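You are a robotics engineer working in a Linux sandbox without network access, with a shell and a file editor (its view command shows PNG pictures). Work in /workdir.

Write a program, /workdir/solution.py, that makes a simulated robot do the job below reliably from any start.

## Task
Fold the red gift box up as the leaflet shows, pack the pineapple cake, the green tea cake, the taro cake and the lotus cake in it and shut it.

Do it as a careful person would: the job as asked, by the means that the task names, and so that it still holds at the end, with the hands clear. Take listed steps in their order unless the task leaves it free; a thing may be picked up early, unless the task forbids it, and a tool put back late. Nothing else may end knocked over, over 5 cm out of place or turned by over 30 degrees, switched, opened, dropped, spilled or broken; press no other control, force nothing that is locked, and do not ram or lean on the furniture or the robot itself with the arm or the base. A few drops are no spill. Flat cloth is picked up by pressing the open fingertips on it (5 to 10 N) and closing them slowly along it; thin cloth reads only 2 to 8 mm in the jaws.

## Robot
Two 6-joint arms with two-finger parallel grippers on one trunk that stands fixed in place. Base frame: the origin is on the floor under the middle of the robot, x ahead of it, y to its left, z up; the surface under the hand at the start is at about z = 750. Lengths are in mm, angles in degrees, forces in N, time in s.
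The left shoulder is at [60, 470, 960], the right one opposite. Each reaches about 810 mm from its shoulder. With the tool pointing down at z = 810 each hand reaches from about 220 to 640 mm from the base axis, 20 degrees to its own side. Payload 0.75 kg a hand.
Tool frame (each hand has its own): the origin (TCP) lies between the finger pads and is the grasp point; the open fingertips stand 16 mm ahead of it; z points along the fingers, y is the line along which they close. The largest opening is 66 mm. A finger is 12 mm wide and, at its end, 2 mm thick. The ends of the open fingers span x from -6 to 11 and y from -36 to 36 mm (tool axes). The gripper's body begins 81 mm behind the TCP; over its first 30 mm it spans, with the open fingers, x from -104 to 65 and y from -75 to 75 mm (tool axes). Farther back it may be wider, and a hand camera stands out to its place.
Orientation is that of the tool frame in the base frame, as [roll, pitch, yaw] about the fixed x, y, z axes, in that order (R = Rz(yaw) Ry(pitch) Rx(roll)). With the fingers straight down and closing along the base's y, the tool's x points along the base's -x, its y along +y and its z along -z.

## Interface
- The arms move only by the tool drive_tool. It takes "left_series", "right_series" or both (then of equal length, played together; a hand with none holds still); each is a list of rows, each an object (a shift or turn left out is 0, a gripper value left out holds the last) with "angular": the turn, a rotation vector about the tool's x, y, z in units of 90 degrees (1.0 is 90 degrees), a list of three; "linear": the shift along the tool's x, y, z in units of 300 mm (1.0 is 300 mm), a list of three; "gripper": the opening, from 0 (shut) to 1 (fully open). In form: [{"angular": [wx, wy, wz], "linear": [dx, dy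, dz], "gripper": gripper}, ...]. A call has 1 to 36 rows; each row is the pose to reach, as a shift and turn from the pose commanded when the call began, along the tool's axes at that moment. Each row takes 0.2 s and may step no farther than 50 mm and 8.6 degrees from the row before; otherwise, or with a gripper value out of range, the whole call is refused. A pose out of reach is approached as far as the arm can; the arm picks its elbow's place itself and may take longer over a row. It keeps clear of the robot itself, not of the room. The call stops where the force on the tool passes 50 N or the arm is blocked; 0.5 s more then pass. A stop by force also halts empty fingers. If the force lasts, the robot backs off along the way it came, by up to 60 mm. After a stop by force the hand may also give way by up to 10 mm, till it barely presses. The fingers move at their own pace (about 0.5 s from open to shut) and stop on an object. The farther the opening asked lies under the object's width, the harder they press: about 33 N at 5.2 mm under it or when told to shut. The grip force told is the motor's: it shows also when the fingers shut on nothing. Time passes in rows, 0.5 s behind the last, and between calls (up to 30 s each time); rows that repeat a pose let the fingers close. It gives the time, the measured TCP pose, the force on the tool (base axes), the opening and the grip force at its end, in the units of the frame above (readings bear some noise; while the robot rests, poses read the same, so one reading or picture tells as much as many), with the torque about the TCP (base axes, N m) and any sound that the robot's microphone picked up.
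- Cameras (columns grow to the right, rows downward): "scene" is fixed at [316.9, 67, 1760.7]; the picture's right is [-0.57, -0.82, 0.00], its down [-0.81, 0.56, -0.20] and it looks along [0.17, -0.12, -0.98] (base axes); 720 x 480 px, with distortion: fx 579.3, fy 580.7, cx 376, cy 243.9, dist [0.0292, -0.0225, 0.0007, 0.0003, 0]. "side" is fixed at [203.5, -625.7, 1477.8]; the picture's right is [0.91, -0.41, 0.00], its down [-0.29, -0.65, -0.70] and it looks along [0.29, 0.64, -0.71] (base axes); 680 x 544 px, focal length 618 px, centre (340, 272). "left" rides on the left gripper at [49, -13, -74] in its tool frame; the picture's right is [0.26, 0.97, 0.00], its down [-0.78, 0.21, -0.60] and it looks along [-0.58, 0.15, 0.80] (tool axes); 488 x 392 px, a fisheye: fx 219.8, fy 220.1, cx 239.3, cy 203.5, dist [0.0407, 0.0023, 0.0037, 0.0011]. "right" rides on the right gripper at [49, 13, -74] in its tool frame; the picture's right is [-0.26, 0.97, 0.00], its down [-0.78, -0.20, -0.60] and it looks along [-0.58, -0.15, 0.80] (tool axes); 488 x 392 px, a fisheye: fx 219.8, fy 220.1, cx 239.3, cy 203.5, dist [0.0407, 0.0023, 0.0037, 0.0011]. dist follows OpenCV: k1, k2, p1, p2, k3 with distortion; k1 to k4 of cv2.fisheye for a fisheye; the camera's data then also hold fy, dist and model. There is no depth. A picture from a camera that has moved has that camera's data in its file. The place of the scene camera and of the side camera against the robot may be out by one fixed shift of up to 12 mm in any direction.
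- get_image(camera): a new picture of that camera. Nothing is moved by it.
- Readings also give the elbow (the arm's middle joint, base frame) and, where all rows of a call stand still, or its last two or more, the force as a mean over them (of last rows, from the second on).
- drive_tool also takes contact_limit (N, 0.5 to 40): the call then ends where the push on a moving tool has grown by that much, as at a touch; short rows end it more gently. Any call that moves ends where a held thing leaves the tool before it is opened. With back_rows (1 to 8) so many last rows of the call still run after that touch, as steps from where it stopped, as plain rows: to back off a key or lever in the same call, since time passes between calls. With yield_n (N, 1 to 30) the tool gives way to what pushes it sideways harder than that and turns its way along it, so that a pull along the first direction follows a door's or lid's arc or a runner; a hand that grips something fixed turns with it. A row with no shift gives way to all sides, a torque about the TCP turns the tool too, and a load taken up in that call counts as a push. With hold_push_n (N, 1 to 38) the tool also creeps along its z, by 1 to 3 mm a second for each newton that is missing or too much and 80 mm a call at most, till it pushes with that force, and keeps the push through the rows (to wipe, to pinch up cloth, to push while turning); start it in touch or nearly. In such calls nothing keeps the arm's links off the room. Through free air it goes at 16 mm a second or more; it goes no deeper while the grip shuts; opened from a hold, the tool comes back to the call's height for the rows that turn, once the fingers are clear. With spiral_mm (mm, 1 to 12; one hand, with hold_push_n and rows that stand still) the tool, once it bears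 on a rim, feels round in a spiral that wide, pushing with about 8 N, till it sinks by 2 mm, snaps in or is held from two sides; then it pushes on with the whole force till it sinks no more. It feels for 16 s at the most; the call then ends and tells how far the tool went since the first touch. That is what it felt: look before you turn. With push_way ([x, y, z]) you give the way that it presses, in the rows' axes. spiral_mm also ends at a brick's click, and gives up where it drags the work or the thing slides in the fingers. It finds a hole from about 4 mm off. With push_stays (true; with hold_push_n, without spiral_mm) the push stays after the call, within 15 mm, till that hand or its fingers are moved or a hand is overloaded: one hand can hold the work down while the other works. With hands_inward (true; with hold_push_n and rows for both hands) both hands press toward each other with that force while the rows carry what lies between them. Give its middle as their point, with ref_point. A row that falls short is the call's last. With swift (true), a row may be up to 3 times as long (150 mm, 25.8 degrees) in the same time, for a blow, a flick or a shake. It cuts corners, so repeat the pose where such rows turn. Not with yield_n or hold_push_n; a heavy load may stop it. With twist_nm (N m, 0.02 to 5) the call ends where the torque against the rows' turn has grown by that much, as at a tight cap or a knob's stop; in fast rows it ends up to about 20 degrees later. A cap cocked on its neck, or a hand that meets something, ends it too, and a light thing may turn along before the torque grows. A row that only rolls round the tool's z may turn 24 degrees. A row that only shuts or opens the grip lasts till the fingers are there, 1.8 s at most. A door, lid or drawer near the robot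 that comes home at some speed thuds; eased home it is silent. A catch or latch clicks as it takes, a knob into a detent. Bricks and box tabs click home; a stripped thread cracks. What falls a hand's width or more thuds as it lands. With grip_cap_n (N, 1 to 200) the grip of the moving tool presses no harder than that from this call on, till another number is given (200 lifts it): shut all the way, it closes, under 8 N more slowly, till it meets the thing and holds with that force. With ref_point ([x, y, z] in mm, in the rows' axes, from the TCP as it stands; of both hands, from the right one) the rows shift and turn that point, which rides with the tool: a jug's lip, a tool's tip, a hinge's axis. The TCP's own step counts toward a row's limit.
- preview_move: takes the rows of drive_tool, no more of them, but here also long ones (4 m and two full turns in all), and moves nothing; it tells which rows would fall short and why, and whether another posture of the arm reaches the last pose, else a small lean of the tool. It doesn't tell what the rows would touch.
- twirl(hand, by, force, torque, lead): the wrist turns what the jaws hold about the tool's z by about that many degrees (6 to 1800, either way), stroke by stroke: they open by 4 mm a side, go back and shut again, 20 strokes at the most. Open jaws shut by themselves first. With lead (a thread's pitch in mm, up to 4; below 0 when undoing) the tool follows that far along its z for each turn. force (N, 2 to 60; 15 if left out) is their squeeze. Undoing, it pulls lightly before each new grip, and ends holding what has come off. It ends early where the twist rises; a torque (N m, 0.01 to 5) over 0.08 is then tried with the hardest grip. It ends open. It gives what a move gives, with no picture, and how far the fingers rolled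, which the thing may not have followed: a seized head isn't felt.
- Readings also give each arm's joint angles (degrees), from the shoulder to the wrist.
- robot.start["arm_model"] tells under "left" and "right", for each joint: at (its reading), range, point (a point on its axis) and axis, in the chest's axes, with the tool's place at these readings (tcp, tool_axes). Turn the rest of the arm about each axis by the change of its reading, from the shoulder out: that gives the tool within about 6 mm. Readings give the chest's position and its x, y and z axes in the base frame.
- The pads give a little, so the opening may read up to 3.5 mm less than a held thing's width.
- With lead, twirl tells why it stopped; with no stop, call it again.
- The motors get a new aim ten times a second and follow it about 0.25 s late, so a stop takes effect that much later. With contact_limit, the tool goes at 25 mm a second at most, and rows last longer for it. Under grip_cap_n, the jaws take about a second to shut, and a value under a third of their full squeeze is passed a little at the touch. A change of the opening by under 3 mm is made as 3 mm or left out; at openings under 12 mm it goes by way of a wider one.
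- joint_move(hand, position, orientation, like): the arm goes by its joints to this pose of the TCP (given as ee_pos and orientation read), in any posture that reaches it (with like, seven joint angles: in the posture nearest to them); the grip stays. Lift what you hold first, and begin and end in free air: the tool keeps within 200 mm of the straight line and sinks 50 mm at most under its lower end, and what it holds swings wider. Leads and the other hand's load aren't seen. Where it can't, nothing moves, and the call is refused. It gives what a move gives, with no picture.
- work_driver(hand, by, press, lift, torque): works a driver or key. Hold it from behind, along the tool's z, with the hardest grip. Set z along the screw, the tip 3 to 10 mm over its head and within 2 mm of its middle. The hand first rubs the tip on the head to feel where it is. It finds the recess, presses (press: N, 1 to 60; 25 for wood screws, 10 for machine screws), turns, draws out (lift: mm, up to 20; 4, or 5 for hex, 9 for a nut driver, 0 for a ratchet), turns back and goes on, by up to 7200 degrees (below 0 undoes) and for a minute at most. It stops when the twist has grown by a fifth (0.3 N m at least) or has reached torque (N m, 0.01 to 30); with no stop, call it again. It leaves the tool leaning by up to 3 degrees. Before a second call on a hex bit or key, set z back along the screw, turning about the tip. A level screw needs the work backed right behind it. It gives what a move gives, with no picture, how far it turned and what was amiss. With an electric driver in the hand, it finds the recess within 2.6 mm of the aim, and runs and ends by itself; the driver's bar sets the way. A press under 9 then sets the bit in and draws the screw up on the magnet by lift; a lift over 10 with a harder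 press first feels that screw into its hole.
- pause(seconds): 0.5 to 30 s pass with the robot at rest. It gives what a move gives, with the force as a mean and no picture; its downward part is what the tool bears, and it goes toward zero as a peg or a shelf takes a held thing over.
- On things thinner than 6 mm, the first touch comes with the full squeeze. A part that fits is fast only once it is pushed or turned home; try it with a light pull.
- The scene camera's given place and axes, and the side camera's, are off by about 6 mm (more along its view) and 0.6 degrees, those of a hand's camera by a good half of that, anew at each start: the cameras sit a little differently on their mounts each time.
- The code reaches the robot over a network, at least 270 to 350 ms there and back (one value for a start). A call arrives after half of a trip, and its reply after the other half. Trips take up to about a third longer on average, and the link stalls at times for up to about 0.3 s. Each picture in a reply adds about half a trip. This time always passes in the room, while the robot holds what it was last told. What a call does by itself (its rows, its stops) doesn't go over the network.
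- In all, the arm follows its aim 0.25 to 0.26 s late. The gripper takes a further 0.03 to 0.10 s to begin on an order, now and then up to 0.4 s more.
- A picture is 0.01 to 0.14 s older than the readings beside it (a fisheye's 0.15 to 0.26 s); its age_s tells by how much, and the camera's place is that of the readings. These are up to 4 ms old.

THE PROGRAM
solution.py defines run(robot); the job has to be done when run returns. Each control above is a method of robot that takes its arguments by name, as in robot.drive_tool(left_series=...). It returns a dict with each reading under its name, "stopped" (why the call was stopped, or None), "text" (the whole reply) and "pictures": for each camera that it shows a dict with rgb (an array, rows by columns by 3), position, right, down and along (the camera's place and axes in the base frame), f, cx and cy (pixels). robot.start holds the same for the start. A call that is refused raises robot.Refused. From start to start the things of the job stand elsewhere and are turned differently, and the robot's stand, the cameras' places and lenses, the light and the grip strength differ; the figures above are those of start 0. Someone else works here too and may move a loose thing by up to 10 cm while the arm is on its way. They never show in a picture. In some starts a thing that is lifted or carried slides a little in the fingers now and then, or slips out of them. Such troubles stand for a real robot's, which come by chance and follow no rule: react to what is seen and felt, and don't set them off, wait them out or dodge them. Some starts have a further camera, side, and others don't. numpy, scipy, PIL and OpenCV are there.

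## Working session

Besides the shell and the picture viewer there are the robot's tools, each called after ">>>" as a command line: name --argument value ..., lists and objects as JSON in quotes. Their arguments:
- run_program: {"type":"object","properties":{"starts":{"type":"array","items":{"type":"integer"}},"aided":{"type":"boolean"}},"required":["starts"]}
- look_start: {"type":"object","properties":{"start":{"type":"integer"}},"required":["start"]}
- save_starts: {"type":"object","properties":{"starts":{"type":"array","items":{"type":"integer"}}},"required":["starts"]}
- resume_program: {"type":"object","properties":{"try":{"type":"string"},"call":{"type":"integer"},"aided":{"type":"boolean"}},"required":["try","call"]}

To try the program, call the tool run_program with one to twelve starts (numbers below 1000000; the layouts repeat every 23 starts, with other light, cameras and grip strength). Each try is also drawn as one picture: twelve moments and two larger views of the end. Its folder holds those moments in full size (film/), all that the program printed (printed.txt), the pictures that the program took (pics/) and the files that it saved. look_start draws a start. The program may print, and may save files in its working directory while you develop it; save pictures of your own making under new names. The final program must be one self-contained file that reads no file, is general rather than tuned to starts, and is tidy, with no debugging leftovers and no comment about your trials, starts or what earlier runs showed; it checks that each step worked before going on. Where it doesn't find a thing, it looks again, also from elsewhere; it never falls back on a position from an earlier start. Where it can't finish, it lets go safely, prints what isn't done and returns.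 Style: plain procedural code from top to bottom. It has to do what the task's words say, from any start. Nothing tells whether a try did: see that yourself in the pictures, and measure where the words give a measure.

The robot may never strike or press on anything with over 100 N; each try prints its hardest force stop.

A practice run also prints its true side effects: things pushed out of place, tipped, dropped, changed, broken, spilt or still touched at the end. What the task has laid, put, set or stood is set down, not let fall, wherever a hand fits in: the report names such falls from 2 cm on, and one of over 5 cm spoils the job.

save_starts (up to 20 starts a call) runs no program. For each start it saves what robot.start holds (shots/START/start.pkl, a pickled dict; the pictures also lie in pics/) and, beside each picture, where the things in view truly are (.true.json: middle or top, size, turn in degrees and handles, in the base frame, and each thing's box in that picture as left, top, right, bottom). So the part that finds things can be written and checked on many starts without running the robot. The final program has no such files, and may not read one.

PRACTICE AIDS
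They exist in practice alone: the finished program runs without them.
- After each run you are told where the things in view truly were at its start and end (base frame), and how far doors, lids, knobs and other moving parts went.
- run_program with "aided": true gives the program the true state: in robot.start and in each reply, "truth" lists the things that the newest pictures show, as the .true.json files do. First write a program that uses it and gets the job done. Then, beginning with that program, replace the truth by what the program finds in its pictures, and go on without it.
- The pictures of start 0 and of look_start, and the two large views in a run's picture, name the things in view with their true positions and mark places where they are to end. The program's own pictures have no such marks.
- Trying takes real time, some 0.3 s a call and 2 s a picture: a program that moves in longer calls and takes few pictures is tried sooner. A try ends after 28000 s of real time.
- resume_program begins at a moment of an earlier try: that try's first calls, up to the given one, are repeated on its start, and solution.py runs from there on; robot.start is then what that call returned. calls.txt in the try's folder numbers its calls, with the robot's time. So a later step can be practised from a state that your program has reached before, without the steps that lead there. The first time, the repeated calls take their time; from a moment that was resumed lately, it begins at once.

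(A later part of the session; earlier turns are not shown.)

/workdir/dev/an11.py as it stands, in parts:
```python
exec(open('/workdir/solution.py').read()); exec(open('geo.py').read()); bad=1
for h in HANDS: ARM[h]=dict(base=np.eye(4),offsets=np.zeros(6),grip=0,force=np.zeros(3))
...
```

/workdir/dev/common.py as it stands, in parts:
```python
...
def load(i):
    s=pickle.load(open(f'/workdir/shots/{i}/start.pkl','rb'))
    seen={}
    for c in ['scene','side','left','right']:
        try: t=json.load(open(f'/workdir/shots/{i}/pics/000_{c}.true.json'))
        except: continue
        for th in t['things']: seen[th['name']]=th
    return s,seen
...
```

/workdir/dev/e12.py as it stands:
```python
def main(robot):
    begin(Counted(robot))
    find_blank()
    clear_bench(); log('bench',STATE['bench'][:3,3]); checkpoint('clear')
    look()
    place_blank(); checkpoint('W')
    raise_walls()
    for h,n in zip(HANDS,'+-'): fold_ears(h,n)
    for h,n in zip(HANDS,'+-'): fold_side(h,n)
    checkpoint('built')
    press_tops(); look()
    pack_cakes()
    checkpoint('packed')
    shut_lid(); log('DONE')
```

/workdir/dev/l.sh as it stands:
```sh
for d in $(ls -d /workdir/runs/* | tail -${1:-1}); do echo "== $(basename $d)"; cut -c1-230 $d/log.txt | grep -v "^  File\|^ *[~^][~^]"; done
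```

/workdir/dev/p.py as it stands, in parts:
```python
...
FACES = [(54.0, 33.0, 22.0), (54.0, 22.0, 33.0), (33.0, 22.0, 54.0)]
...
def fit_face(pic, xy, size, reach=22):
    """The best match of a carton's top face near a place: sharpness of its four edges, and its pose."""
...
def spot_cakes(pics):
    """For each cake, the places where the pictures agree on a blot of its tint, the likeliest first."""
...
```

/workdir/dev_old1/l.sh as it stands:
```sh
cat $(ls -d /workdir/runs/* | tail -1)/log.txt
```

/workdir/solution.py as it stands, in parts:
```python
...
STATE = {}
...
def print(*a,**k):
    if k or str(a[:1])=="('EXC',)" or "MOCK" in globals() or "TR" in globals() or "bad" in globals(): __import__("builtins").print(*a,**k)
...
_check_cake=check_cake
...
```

>>> resume_program --try "066_start13" --call 284 --aided true

```text
start 13: the program ran to its end; ended at 868 s after 162 calls; force stops 0; side effects: none; picture: runs/080_start13/film.png
truly, at the start (base frame, mm): red gift box middle [399.0, -41.0, 743.0], turned 28.0 degrees; pineapple cake middle [561.0, 215.0, 753.0], turned -177.0 degrees; red gift box inside top [397.0, -38.0, 745.0], turned 28.0 degrees; green tea cake middle [367.0, 319.0, 753.0], turned -52.0 degrees; taro cake middle [366.0, -259.0, 753.0], turned -147.0 degrees; lotus cake middle [503.0, -405.0, 753.0], turned -41.0 degrees; red gift box left front ear middle [340.0, -161.0, 743.0], turned to -0.0 degrees (shut 90.0, open 0.0); red gift box front wall middle [436.0, -112.0, 743.0], turned to 0.0 degrees (shut 90.0, open 0.0); red gift box left outer wall middle [297.0, -94.0, 743.0], turned to -0.0 degrees (shut 90.0, open 0.0); red gift box lid middle [326.0, 100.0, 743.0], turned to -0.0 degrees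 (shut 90.0, open 0.0); red gift box tuck flap middle [291.0, 167.0, 743.0], turned to -0.0 degrees (shut 90.0, open 0.0); red gift box left wall top middle [271.0, -108.0, 743.0], turned to 0.0 degrees (shut 90.0, open 0.0); red gift box left inner wall middle [245.0, -122.0, 743.0], turned to 0.0 degrees (shut 90.0, open 0.0); red gift box right lid wing middle [410.0, 146.0, 743.0], turned to 0.0 degrees (shut 90.0, open 0.0); red gift box back wall middle [362.0, 30.0, 743.0], turned to -0.0 degrees (shut 90.0, open 0.0); red gift box left lid wing middle [240.0, 57.0, 743.0], turned to 0.0 degrees (shut 90.0, open 0.0)
truly, at the end (base frame, mm): red gift box middle [407.0, 5.0, 743.0], turned 90.0 degrees; pineapple cake middle [338.0, 441.0, 753.0], turned -177.0 degrees; red gift box inside top [403.0, 5.0, 745.0], turned 90.0 degrees; green tea cake middle [367.0, 319.0, 753.0], turned -52.0 degrees; taro cake middle [345.0, -301.0, 753.0], turned -147.0 degrees; lotus cake middle [503.0, -405.0, 753.0], turned -41.0 degrees; red gift box left lid wing middle [313.0, -91.0, 833.0], turned to 1.1 degrees (shut 90.0, open 0.0); red gift box right lid wing middle [314.0, 101.0, 833.0], turned to 1.1 degrees (shut 90.0, open 0.0); red gift box left wall top middle [407.0, -80.0, 796.0], turned to 91.4 degrees (shut 90.0, open 0.0); red gift box right wall top middle [408.0, 90.0, 796.0], turned to 91.6 degrees (shut 90.0, open 0.0); red gift box left outer wall middle [407.0, -84.0, 770.0], turned to 89.5 degrees (shut 90.0, open 0.0); red gift box right outer wall middle [408.0, 93.0, 770.0], turned to 89.5 degrees (shut 90.0, open 0.0); red gift box left inner wall middle [407.0, -77.0, 770.0], turned to 87.9 degrees (shut 90.0, open 0.0); red gift box right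 inner wall middle [408.0, 86.0, 770.0], turned to 87.6 degrees (shut 90.0, open 0.0); red gift box lid middle [314.0, 5.0, 832.0], turned to -46.1 degrees (shut 90.0, open 0.0); red gift box tuck flap middle [259.0, 5.0, 883.0], turned to -1.3 degrees (shut 90.0, open 0.0)
truly, parts that move: red gift box left front ear turns from 90 (shut) to 0 (open) degrees: -0 at the start, -0 to 90 on the way, 89.5 at the end; red gift box front wall turns from 90 (shut) to 0 (open) degrees: 0 at the start, 0 to 89.2 on the way, 89.2 at the end; red gift box left outer wall turns from 90 (shut) to 0 (open) degrees: -0 at the start, -0 to 90.5 on the way, 89.5 at the end; red gift box lid turns from 90 (shut) to 0 (open) degrees: -0 at the start, -46.2 to -0 on the way, -46.1 at the end; red gift box tuck flap turns from 90 (shut) to 0 (open) degrees: -0 at the start, -1.4 to -0 on the way, -1.3 at the end; red gift box left wall top turns from 90 (shut) to 0 (open) degrees: 0 at the start, 0 to 94.1 on the way, 91.4 at the end; red gift box left inner wall turns from 90 (shut) to 0 (open) degrees: 0 at the start, 0 to 114.5 on the way, 87.9 at the end; red gift box right lid wing turns from 90 (shut) to 0 (open) degrees: 0 at the start, 0 to 1.2 on the way, 1.1 at the end
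```

```bash
cd /workdir; dev/l.sh | cut -c1-150
```

```text
== 080_start13
>> 284 work_side left +
#0 held: back=89 bear-=83 fear-=85 front=86 lid=-46 | box 409 3 743 89 t0
    l at [80.  21.6 23.2] aim [86.4 20.  21.6] F [-1.2  1.1  8.1] w 19.8
#1 t8: bear+=90 fear+=90 inner+=79 outer+=90 top+=84 | box 410 3 743 88 t0
    l at [84.5 21.2 24.2] aim [84.5 20.  22.3] F [-4.6 -4.3 -1.7] w 8.6
#2 t-3: inner+=112 top+=68 | box 410 3 743 88 t0
    l at [85.2 21.2 23.3] aim [86.4 20.  21.6] F [ 5.9  4.7 16.6] w 9.5
#3 t8: inner+=110 top+=70 | box 410 3 743 88 t0
    l at [86.6 21.2 22.9] aim [87.6 20.  21. ] F [ 7.8  7.2 17.9] w 12.5
#4 t14:  | box 410 3 743 88 t0
    l at [88.  21.2 22.4] aim [88.8 20.  20.5] F [ 8.  6. 19.] w 15.8
#5 t19: inner+=107 top+=73 | box 410 3 743 88 t0
    l at [89.  21.1 21.8] aim [89.8 20.  20.1] F [10.   8.1 18.5] w 18.2
#6 t23: inner+=105 top+=75 | box 410 3 743 88 t0
    l at [83.5 22.2 21.8] aim [87.4 20.  21.1] F [-3.3  1.3 -4.1] w 12.3
    r at [ 72.8 -30.9  61.4] aim [ 74.1 -32.7  62.7] F [-1.8 -2.2 15.4] w 0.0
#7 p:  | box 364 52 743 -30 t0
   ! 333 heard: click, click
    l at [83.2 22.8 21.5] aim [87.4 20.  21.1] F [ 1.1  0.2 -5. ] w 12.5
    r at [ 72.5 -30.5  60.4] aim [ 74.1 -32.7  62.7] F [-0.8 -1.4 27.2] w 0.0
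#8 p: inner+=98 top+=82 | box 363 53 743 -30 t0
#9 home: front=88 inner+=86 top+=94 | box 363 53 743 -30 t0
look 0.81 (0s) box [407.2   2.3 742.7] 88.1 moved [ 0.5 -0.6 -0.1] back=88 bear+=90 bear-=89 fear+=88 fear-=77 front=90 inner+=84 lid=-46 outer+=90 to
#10 look: fear-=78 inner+=88 top+=92 | box 410 4 743 89 t0
>> 360 work_side right -
look 0.80 (0s) box [407.3   3.  742.7] 88.4 moved [ 0.7 -0.1  0.2] back=88 bear+=90 bear-=89 fear+=90 fear-=76 front=90 inner+=90 inner-=15 lid=-46 ou
#11 look: inner-=10 top-=6 | box 410 4 743 89 t0
>> 378 work_side right -
    r at [-82.9  20.9  20.4] aim [-86.6  20.   20.4] F [-0.8  0.8  7.1] w 9.3
#12 t8: bear-=90 fear-=90 inner-=110 outer-=90 top-=70 | box 411 7 743 89 t0
    r at [-84.8  20.7  21. ] aim [-84.4  20.   21.1] F [ 6.3 -4.8 -4. ] w 8.4
#13 t-3: inner-=113 top-=67 | box 410 6 748 89 t3
    r at [-86.7  20.5  19.9] aim [-86.6  20.   20.4] F [-5.9  3.8 13.6] w 9.5
#14 t8:  | box 411 3 743 89 t0
    r at [-88.3  20.7  19.2] aim [-87.9  20.   19.8] F [-8.6  5.6 14.5] w 12.9
#15 t14: inner-=111 top-=69 | box 411 3 743 89 t0
    r at [-89.8  20.6  18.8] aim [-89.2  20.   19.3] F [-9.4  5.2 16.6] w 16.1
#16 t19:  | box 411 3 743 89 t0
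    r at [-90.8  20.4  18.2] aim [-90.3  20.   18.9] F [-9.9  5.3 16.4] w 19.0
#17 t23: inner-=110 top-=70 | box 412 3 743 89 t0
    r at [-83.4  24.3  18.8] aim [-87.7  20.   19.9] F [ 1.6  1.4 -4.4] w 12.3
    l at [-73.  -29.9  62.8] aim [-74.1 -32.7  62.7] F [ 2.5 -2.9 16.9] w 0.0
#18 p:  | box 365 -52 743 -153 t0
   ! 422 heard: click, click
    r at [-83.3  24.6  18.5] aim [-87.7  20.   19.9] F [-0.7  0.8 -6.7] w 12.5
    l at [-72.6 -29.4  61.6] aim [-74.1 -32.7  62.7] F [-0.8  2.5 25.1] w 0.0
#19 p: inner-=100 top-=81 | box 365 -52 743 -153 t0
#20 home: inner-=86 top-=94 | box 365 -52 743 -153 t0
look 0.77 (0s) box [404.8   3.3 742.7] 89.3 moved [0.3 2.5 0.9] back=89 bear+=90 bear-=86 fear+=90 fear-=85 front=91 inner+=90 inner-=84 lid=-46 outer
#21 look: inner-=88 top-=91 | box 407 5 743 90 t0
CHECKPOINT built call 446
CHECKPOINT end call 446
```

```bash
cd /workdir/dev; cp s.py s_v2.py
sed -i "s/; where(hand); where(presser); peek(.*$//; s/; where(hand); peek(.*$//; s/; peek(.*$//" s.py z.py; grep -n "peek\|where(h" s.py z.py l.py p.py t.py; cat l.py; ./mk.sh e12.py; cat > an12.py <<'E'
exec(open('/workdir/solution.py').read()); bad=1
import glob,sys
for f in sorted(glob.glob('/workdir/runs/*/over*.pkl')):
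    pics,STATE['box'],T=pickle.load(open(f,'rb'))
    if 'lotus cake' not in T or not any(a in f for a in sys.argv[1:]): continue
    pl=spot_cakes(pics); print(f[14:],len(pics),T['lotus cake']['centre'])
    for xy in pl['lotus']:
        fits=[_check_cake(p,'lotus',xy,14) for p in pics]
        print('  ',xy,[(p['name'][:2],FACES.index(x[1]),*x[0][:2,3].round().astype(int).tolist(),round(float(fit_face(p,xy,x[1],14)[0]),3)) for p,x in zip(pics,fits) if x])
E
python3 an12.py 056_start2 062_start2 066_
```

```text
# ---------------------------------------------------------------- the lid

def lid_frame(panel, **folds):
    return STATE["box"] @ panel_frames({**STATE["folds"], **folds})[panel]


def astride(hand, frame, u, v, slant, off=0.0):
    """The fingertips on either side of a panel's plane, coming from the hand's own side."""
    s, a = SIDE[hand], np.radians(slant)
    return frame @ pose(axes([-s * np.cos(a), -np.sin(a), 0], [0, 45 - slant, 0]), [s * u, v, CARD / 2 + off])


def fold_wing(hand, name):
    """Lead a wing of the upright lid round its crease with one finger, while the other passes behind the lid."""
    def at(angle, radius=32):
        a = np.radians(angle)
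        x, off = radius * np.cos(a) + 3.5 * np.sin(a), radius * np.sin(a) - 2 * np.cos(a)
        grip = 42 if angle < 100 else off + np.interp(angle, [120, 150], [8, 2])
        return astride(hand, lid_frame("lid"), 77 + x, 170, 25, off - grip / 2), grip

    start, end = min(STATE["folds"].get(name, 0), 70) - 28, 157
    go(hand, shift(0, 0, 40) @ at(start, 70)[0], 42)
    move(hand, at(start, 70)[0], at(start)[0])
    settle(hand, 2)
    angles = np.r_[np.linspace(start, end, 22), end, end, np.linspace(end, 88, 8)]
    send({hand: [(command_for(hand, at(a)[0], 3 * lid_frame(name, **{name: a})[:3, 2]), at(a)[1]) for a in angles]})
    move(hand, ARM[hand]["aim"] @ shift(0, 0, -70))
    STATE["folds"][name] = 90


def work_wing(hand, name):
    """One hand stands the lid upright and holds it across its flat tuck flap; the other folds its wing."""
    holder, rest = other(hand), STATE["folds"]["lid"]
    arc = [astride(holder, lid_frame("lid", lid=a), 5, 193, 78) for a in np.linspace(rest, 0, 6)]
    go(holder, arc[0] @ shift(0, 0, -110), 50)
    move(holder, arc[0])
    move(holder, grip=0)
    move(holder, *arc, speed=70, force=-10 * UP)
    STATE["folds"]["lid"] = 0
    fold_wing(hand, name)
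    STATE["folds"]["lid"] = max(rest, -28)
    move(holder, astride(holder, lid_frame("lid"), 5, 193, 78), speed=70, force=-3 * UP)
    move(holder, grip=50)
    move(holder, ARM[holder]["aim"] @ shift(0, 0, -110))


def hold_tray():
    wall = leaning("right", apply(STATE["box"], [-86, 0, 57]), 45)
    go("right", shift(0, -10, 25) @ wall, 0)
    settle("right")
    move("right", wall, speed=30)
    move("right", force=-18 * UP)


def work_tuck():
    """Take the tuck flap by its faces and turn it round its crease."""
    lid, tuck = STATE["folds"]["lid"], STATE["folds"]["tuck"]
    arc = [astride("left", lid_frame("tuck", lid=a, tuck=b), 0, 221, 68) for a, b in
           np.vstack([np.linspace((lid, tuck), (-48, 108), 10), np.linspace((-48, 108), (-30, 55), 5)])]
    hold_tray()
    go("left", arc[0] @ shift(0, 0, -90), 50)
    move("left", arc[0])
    settle("left", 2)
    move("left", grip=0)
    move("left", *arc, speed=70)
    move("left", grip=40)
    move("left", arc[-1] @ shift(0, 0, -70))
    let_go("right")
    STATE["folds"].update(lid=-30, tuck=55)


def lead_tuck():
    """Draw the lid down by its tuck flap with one fingertip, and lead that in behind the front wall."""
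    def at(p, lean):
        R = turn(1, np.radians(lean))[:3, :3] @ axes([0, -0.4, -1], [0, -1, 0])
        return pose(R, p - 33 * R[:, 1] * np.sign(R[0, 1]) + 2 * UP)

    lid, tuck = STATE["folds"]["lid"], STATE["folds"]["tuck"]
    first = at(apply(lid_frame("tuck"), [0, 244, -14]), 0)
    go("left", shift(0, 0, 70) @ first, 66)
    move("left", first)
    settle("left")
    keys = np.array([(lid, tuck, 0, 0), (min(lid + 35, 54), max(tuck, 62), 0, 0), (57, 85, 6, 2), (60, 108, 14, 4), (60, 108, 14, 4), (76, 106, 19, 4)])
    rows = []
    for A, B in zip(keys, keys[1:]):
        for lid, tuck, lean, push in np.linspace(A, B, 4 + int(np.abs(B - A).max() / 4))[1:]:
            F = lid_frame("tuck", lid=lid, tuck=tuck)
            rows.append((command_for("left", at(apply(F, [0, 244, 0]), lean), push * (F[:3, 2] - 0.5 * UP)), 66))
    send({"left": rows})


def work_lid():
    """One hand holds the tray while the other tucks the lid in; then the first presses the lid down."""
    hold_tray()
    lead_tuck()
    shut = leaning("right", apply(STATE["box"], [-45, -15, 55]), 30)
    let_go("right", 45)
    move("right", shift(0, 0, 45) @ shut, shift(0, 0, 14) @ shut, speed=50)
    move("left", ARM["left"]["aim"] @ shift(0, 0, -60), speed=40)
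    for z in (7, 0):
        if tip_pose("right")[2, 3] > ARM["right"]["aim"][2, 3] + 11:
            raise Trouble("the lid doesn't go down")
        move("right", shift(0, 0, z) @ shut, speed=25, force=(z - 12) * UP)
    let_go("right")
    STATE["folds"].update(lid=90, tuck=90)
056_start2/over54.pkl 8 [595.0, -188.0, 752.0]
   [897. -21.] [('le', 2, 886, -4, 0.024), ('ri', 0, 898, -18, 0.021), ('sc', 0, 895, -16, 0.037), ('sc', 2, 908, -10, 0.016)]
   [ 585. -621.] [('ri', 1, 582, -601, 0.02), ('sc', 1, 570, -613, 0.04), ('si', 0, 596, -627, 0.016)]
   [ 690. -621.] [('sc', 1, 680, -610, 0.025), ('ri', 0, 676, -625, 0.016), ('sc', 1, 680, -608, 0.024)]
   [ 600. -186.] [('ri', 0, 602, -187, 0.052), ('sc', 1, 591, -176, 0.067), ('si', 0, 602, -185, 0.058), ('ri', 0, 602, -186, 0.054), ('sc', 0, 602, -186, 0.077), ('si', 0, 603, -184, 0.058)]
066_start10/over54.pkl 8 [537.0, -450.0, 761.0]
   [738. 699.] [('le', 1, 737, 689, 0.017), ('ri', 0, 739, 687, 0.017), ('le', 0, 734, 709, 0.025)]
   [ 549. -447.] [('ri', 0, 543, -444, 0.086), ('sc', 0, 544, -446, 0.12), ('si', 1, 542, -458, 0.07), ('ri', 0, 545, -445, 0.11), ('sc', 0, 542, -445, 0.072), ('si', 0, 544, -447, 0.046)]
   [777. 696.] [('le', 0, 776, 694, 0.016)]
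   [864.  90.] [('le', 2, 867, 109, 0.025)]
066_start13/over54.pkl 8 [503.0, -405.0, 753.0]
   [753. 684.] [('si', 2, 745, 698, 0.017)]
   [ 495. -408.] [('ri', 0, 496, -407, 0.069), ('si', 0, 486, -419, 0.089), ('ri', 0, 497, -408, 0.077), ('sc', 0, 497, -407, 0.093), ('si', 0, 497, -407, 0.08)]
   [579. 693.] [('ri', 2, 579, 713, 0.021), ('si', 2, 576, 709, 0.099), ('si', 0, 588, 684, 0.025)]
   [825. 114.] [('si', 1, 837, 115, 0.028)]
066_start9/over54.pkl 8 [450.0, -161.0, 751.0]
   [ 618. -654.] [('ri', 0, 611, -639, 0.017)]
   [ 444. -165.] [('ri', 0, 442, -166, 0.051), ('sc', 0, 444, -162, 0.082), ('si', 0, 444, -162, 0.119), ('ri', 0, 436, -178, 0.04), ('sc', 0, 444, -162, 0.086), ('si', 0, 444, -162, 0.106)]
   [ 738. -645.] [('ri', 1, 745, -633, 0.018), ('ri', 0, 733, -653, 0.027)]
   [ 732. -729.] []
```

```bash
cd /workdir; ls dev; wc -l dev/{k,b,m,c,v,t,s,p,l,z,dbg}.py
```

```text
an1.py
an10.py
an11.py
an12.py
an2.py
an3.py
an4.py
an5.py
an6.py
an7.py
an8.py
an9.py
b.py
c.py
common.py
dbg.py
e1.py
e10.py
e11.py
e11_side_ok.py
e12.py
e13.py
e14.py
e15.py
e16.py
e17.py
e18.py
e19.py
e2.py
e20.py
e21.py
e3.py
e4.py
e5.py
e6.py
e7.py
e8.py
e9.py
ed.py
geo.py
k.py
l.py
l.sh
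l_v1.py
l_v2.py
m.py
mk.sh
mock.py
mont.py
p.py
pk.sh
ref.npy
s.py
s.sh
s_v1.py
s_v2.py
s_y3.py
t.py
t_v1.py
v.py
z.py
  117 dev/k.py
  122 dev/b.py
  201 dev/m.py
  136 dev/c.py
   83 dev/v.py
  167 dev/t.py
  306 dev/s.py
  205 dev/p.py
  107 dev/l.py
  203 dev/z.py
   99 dev/dbg.py
 1746 total
```

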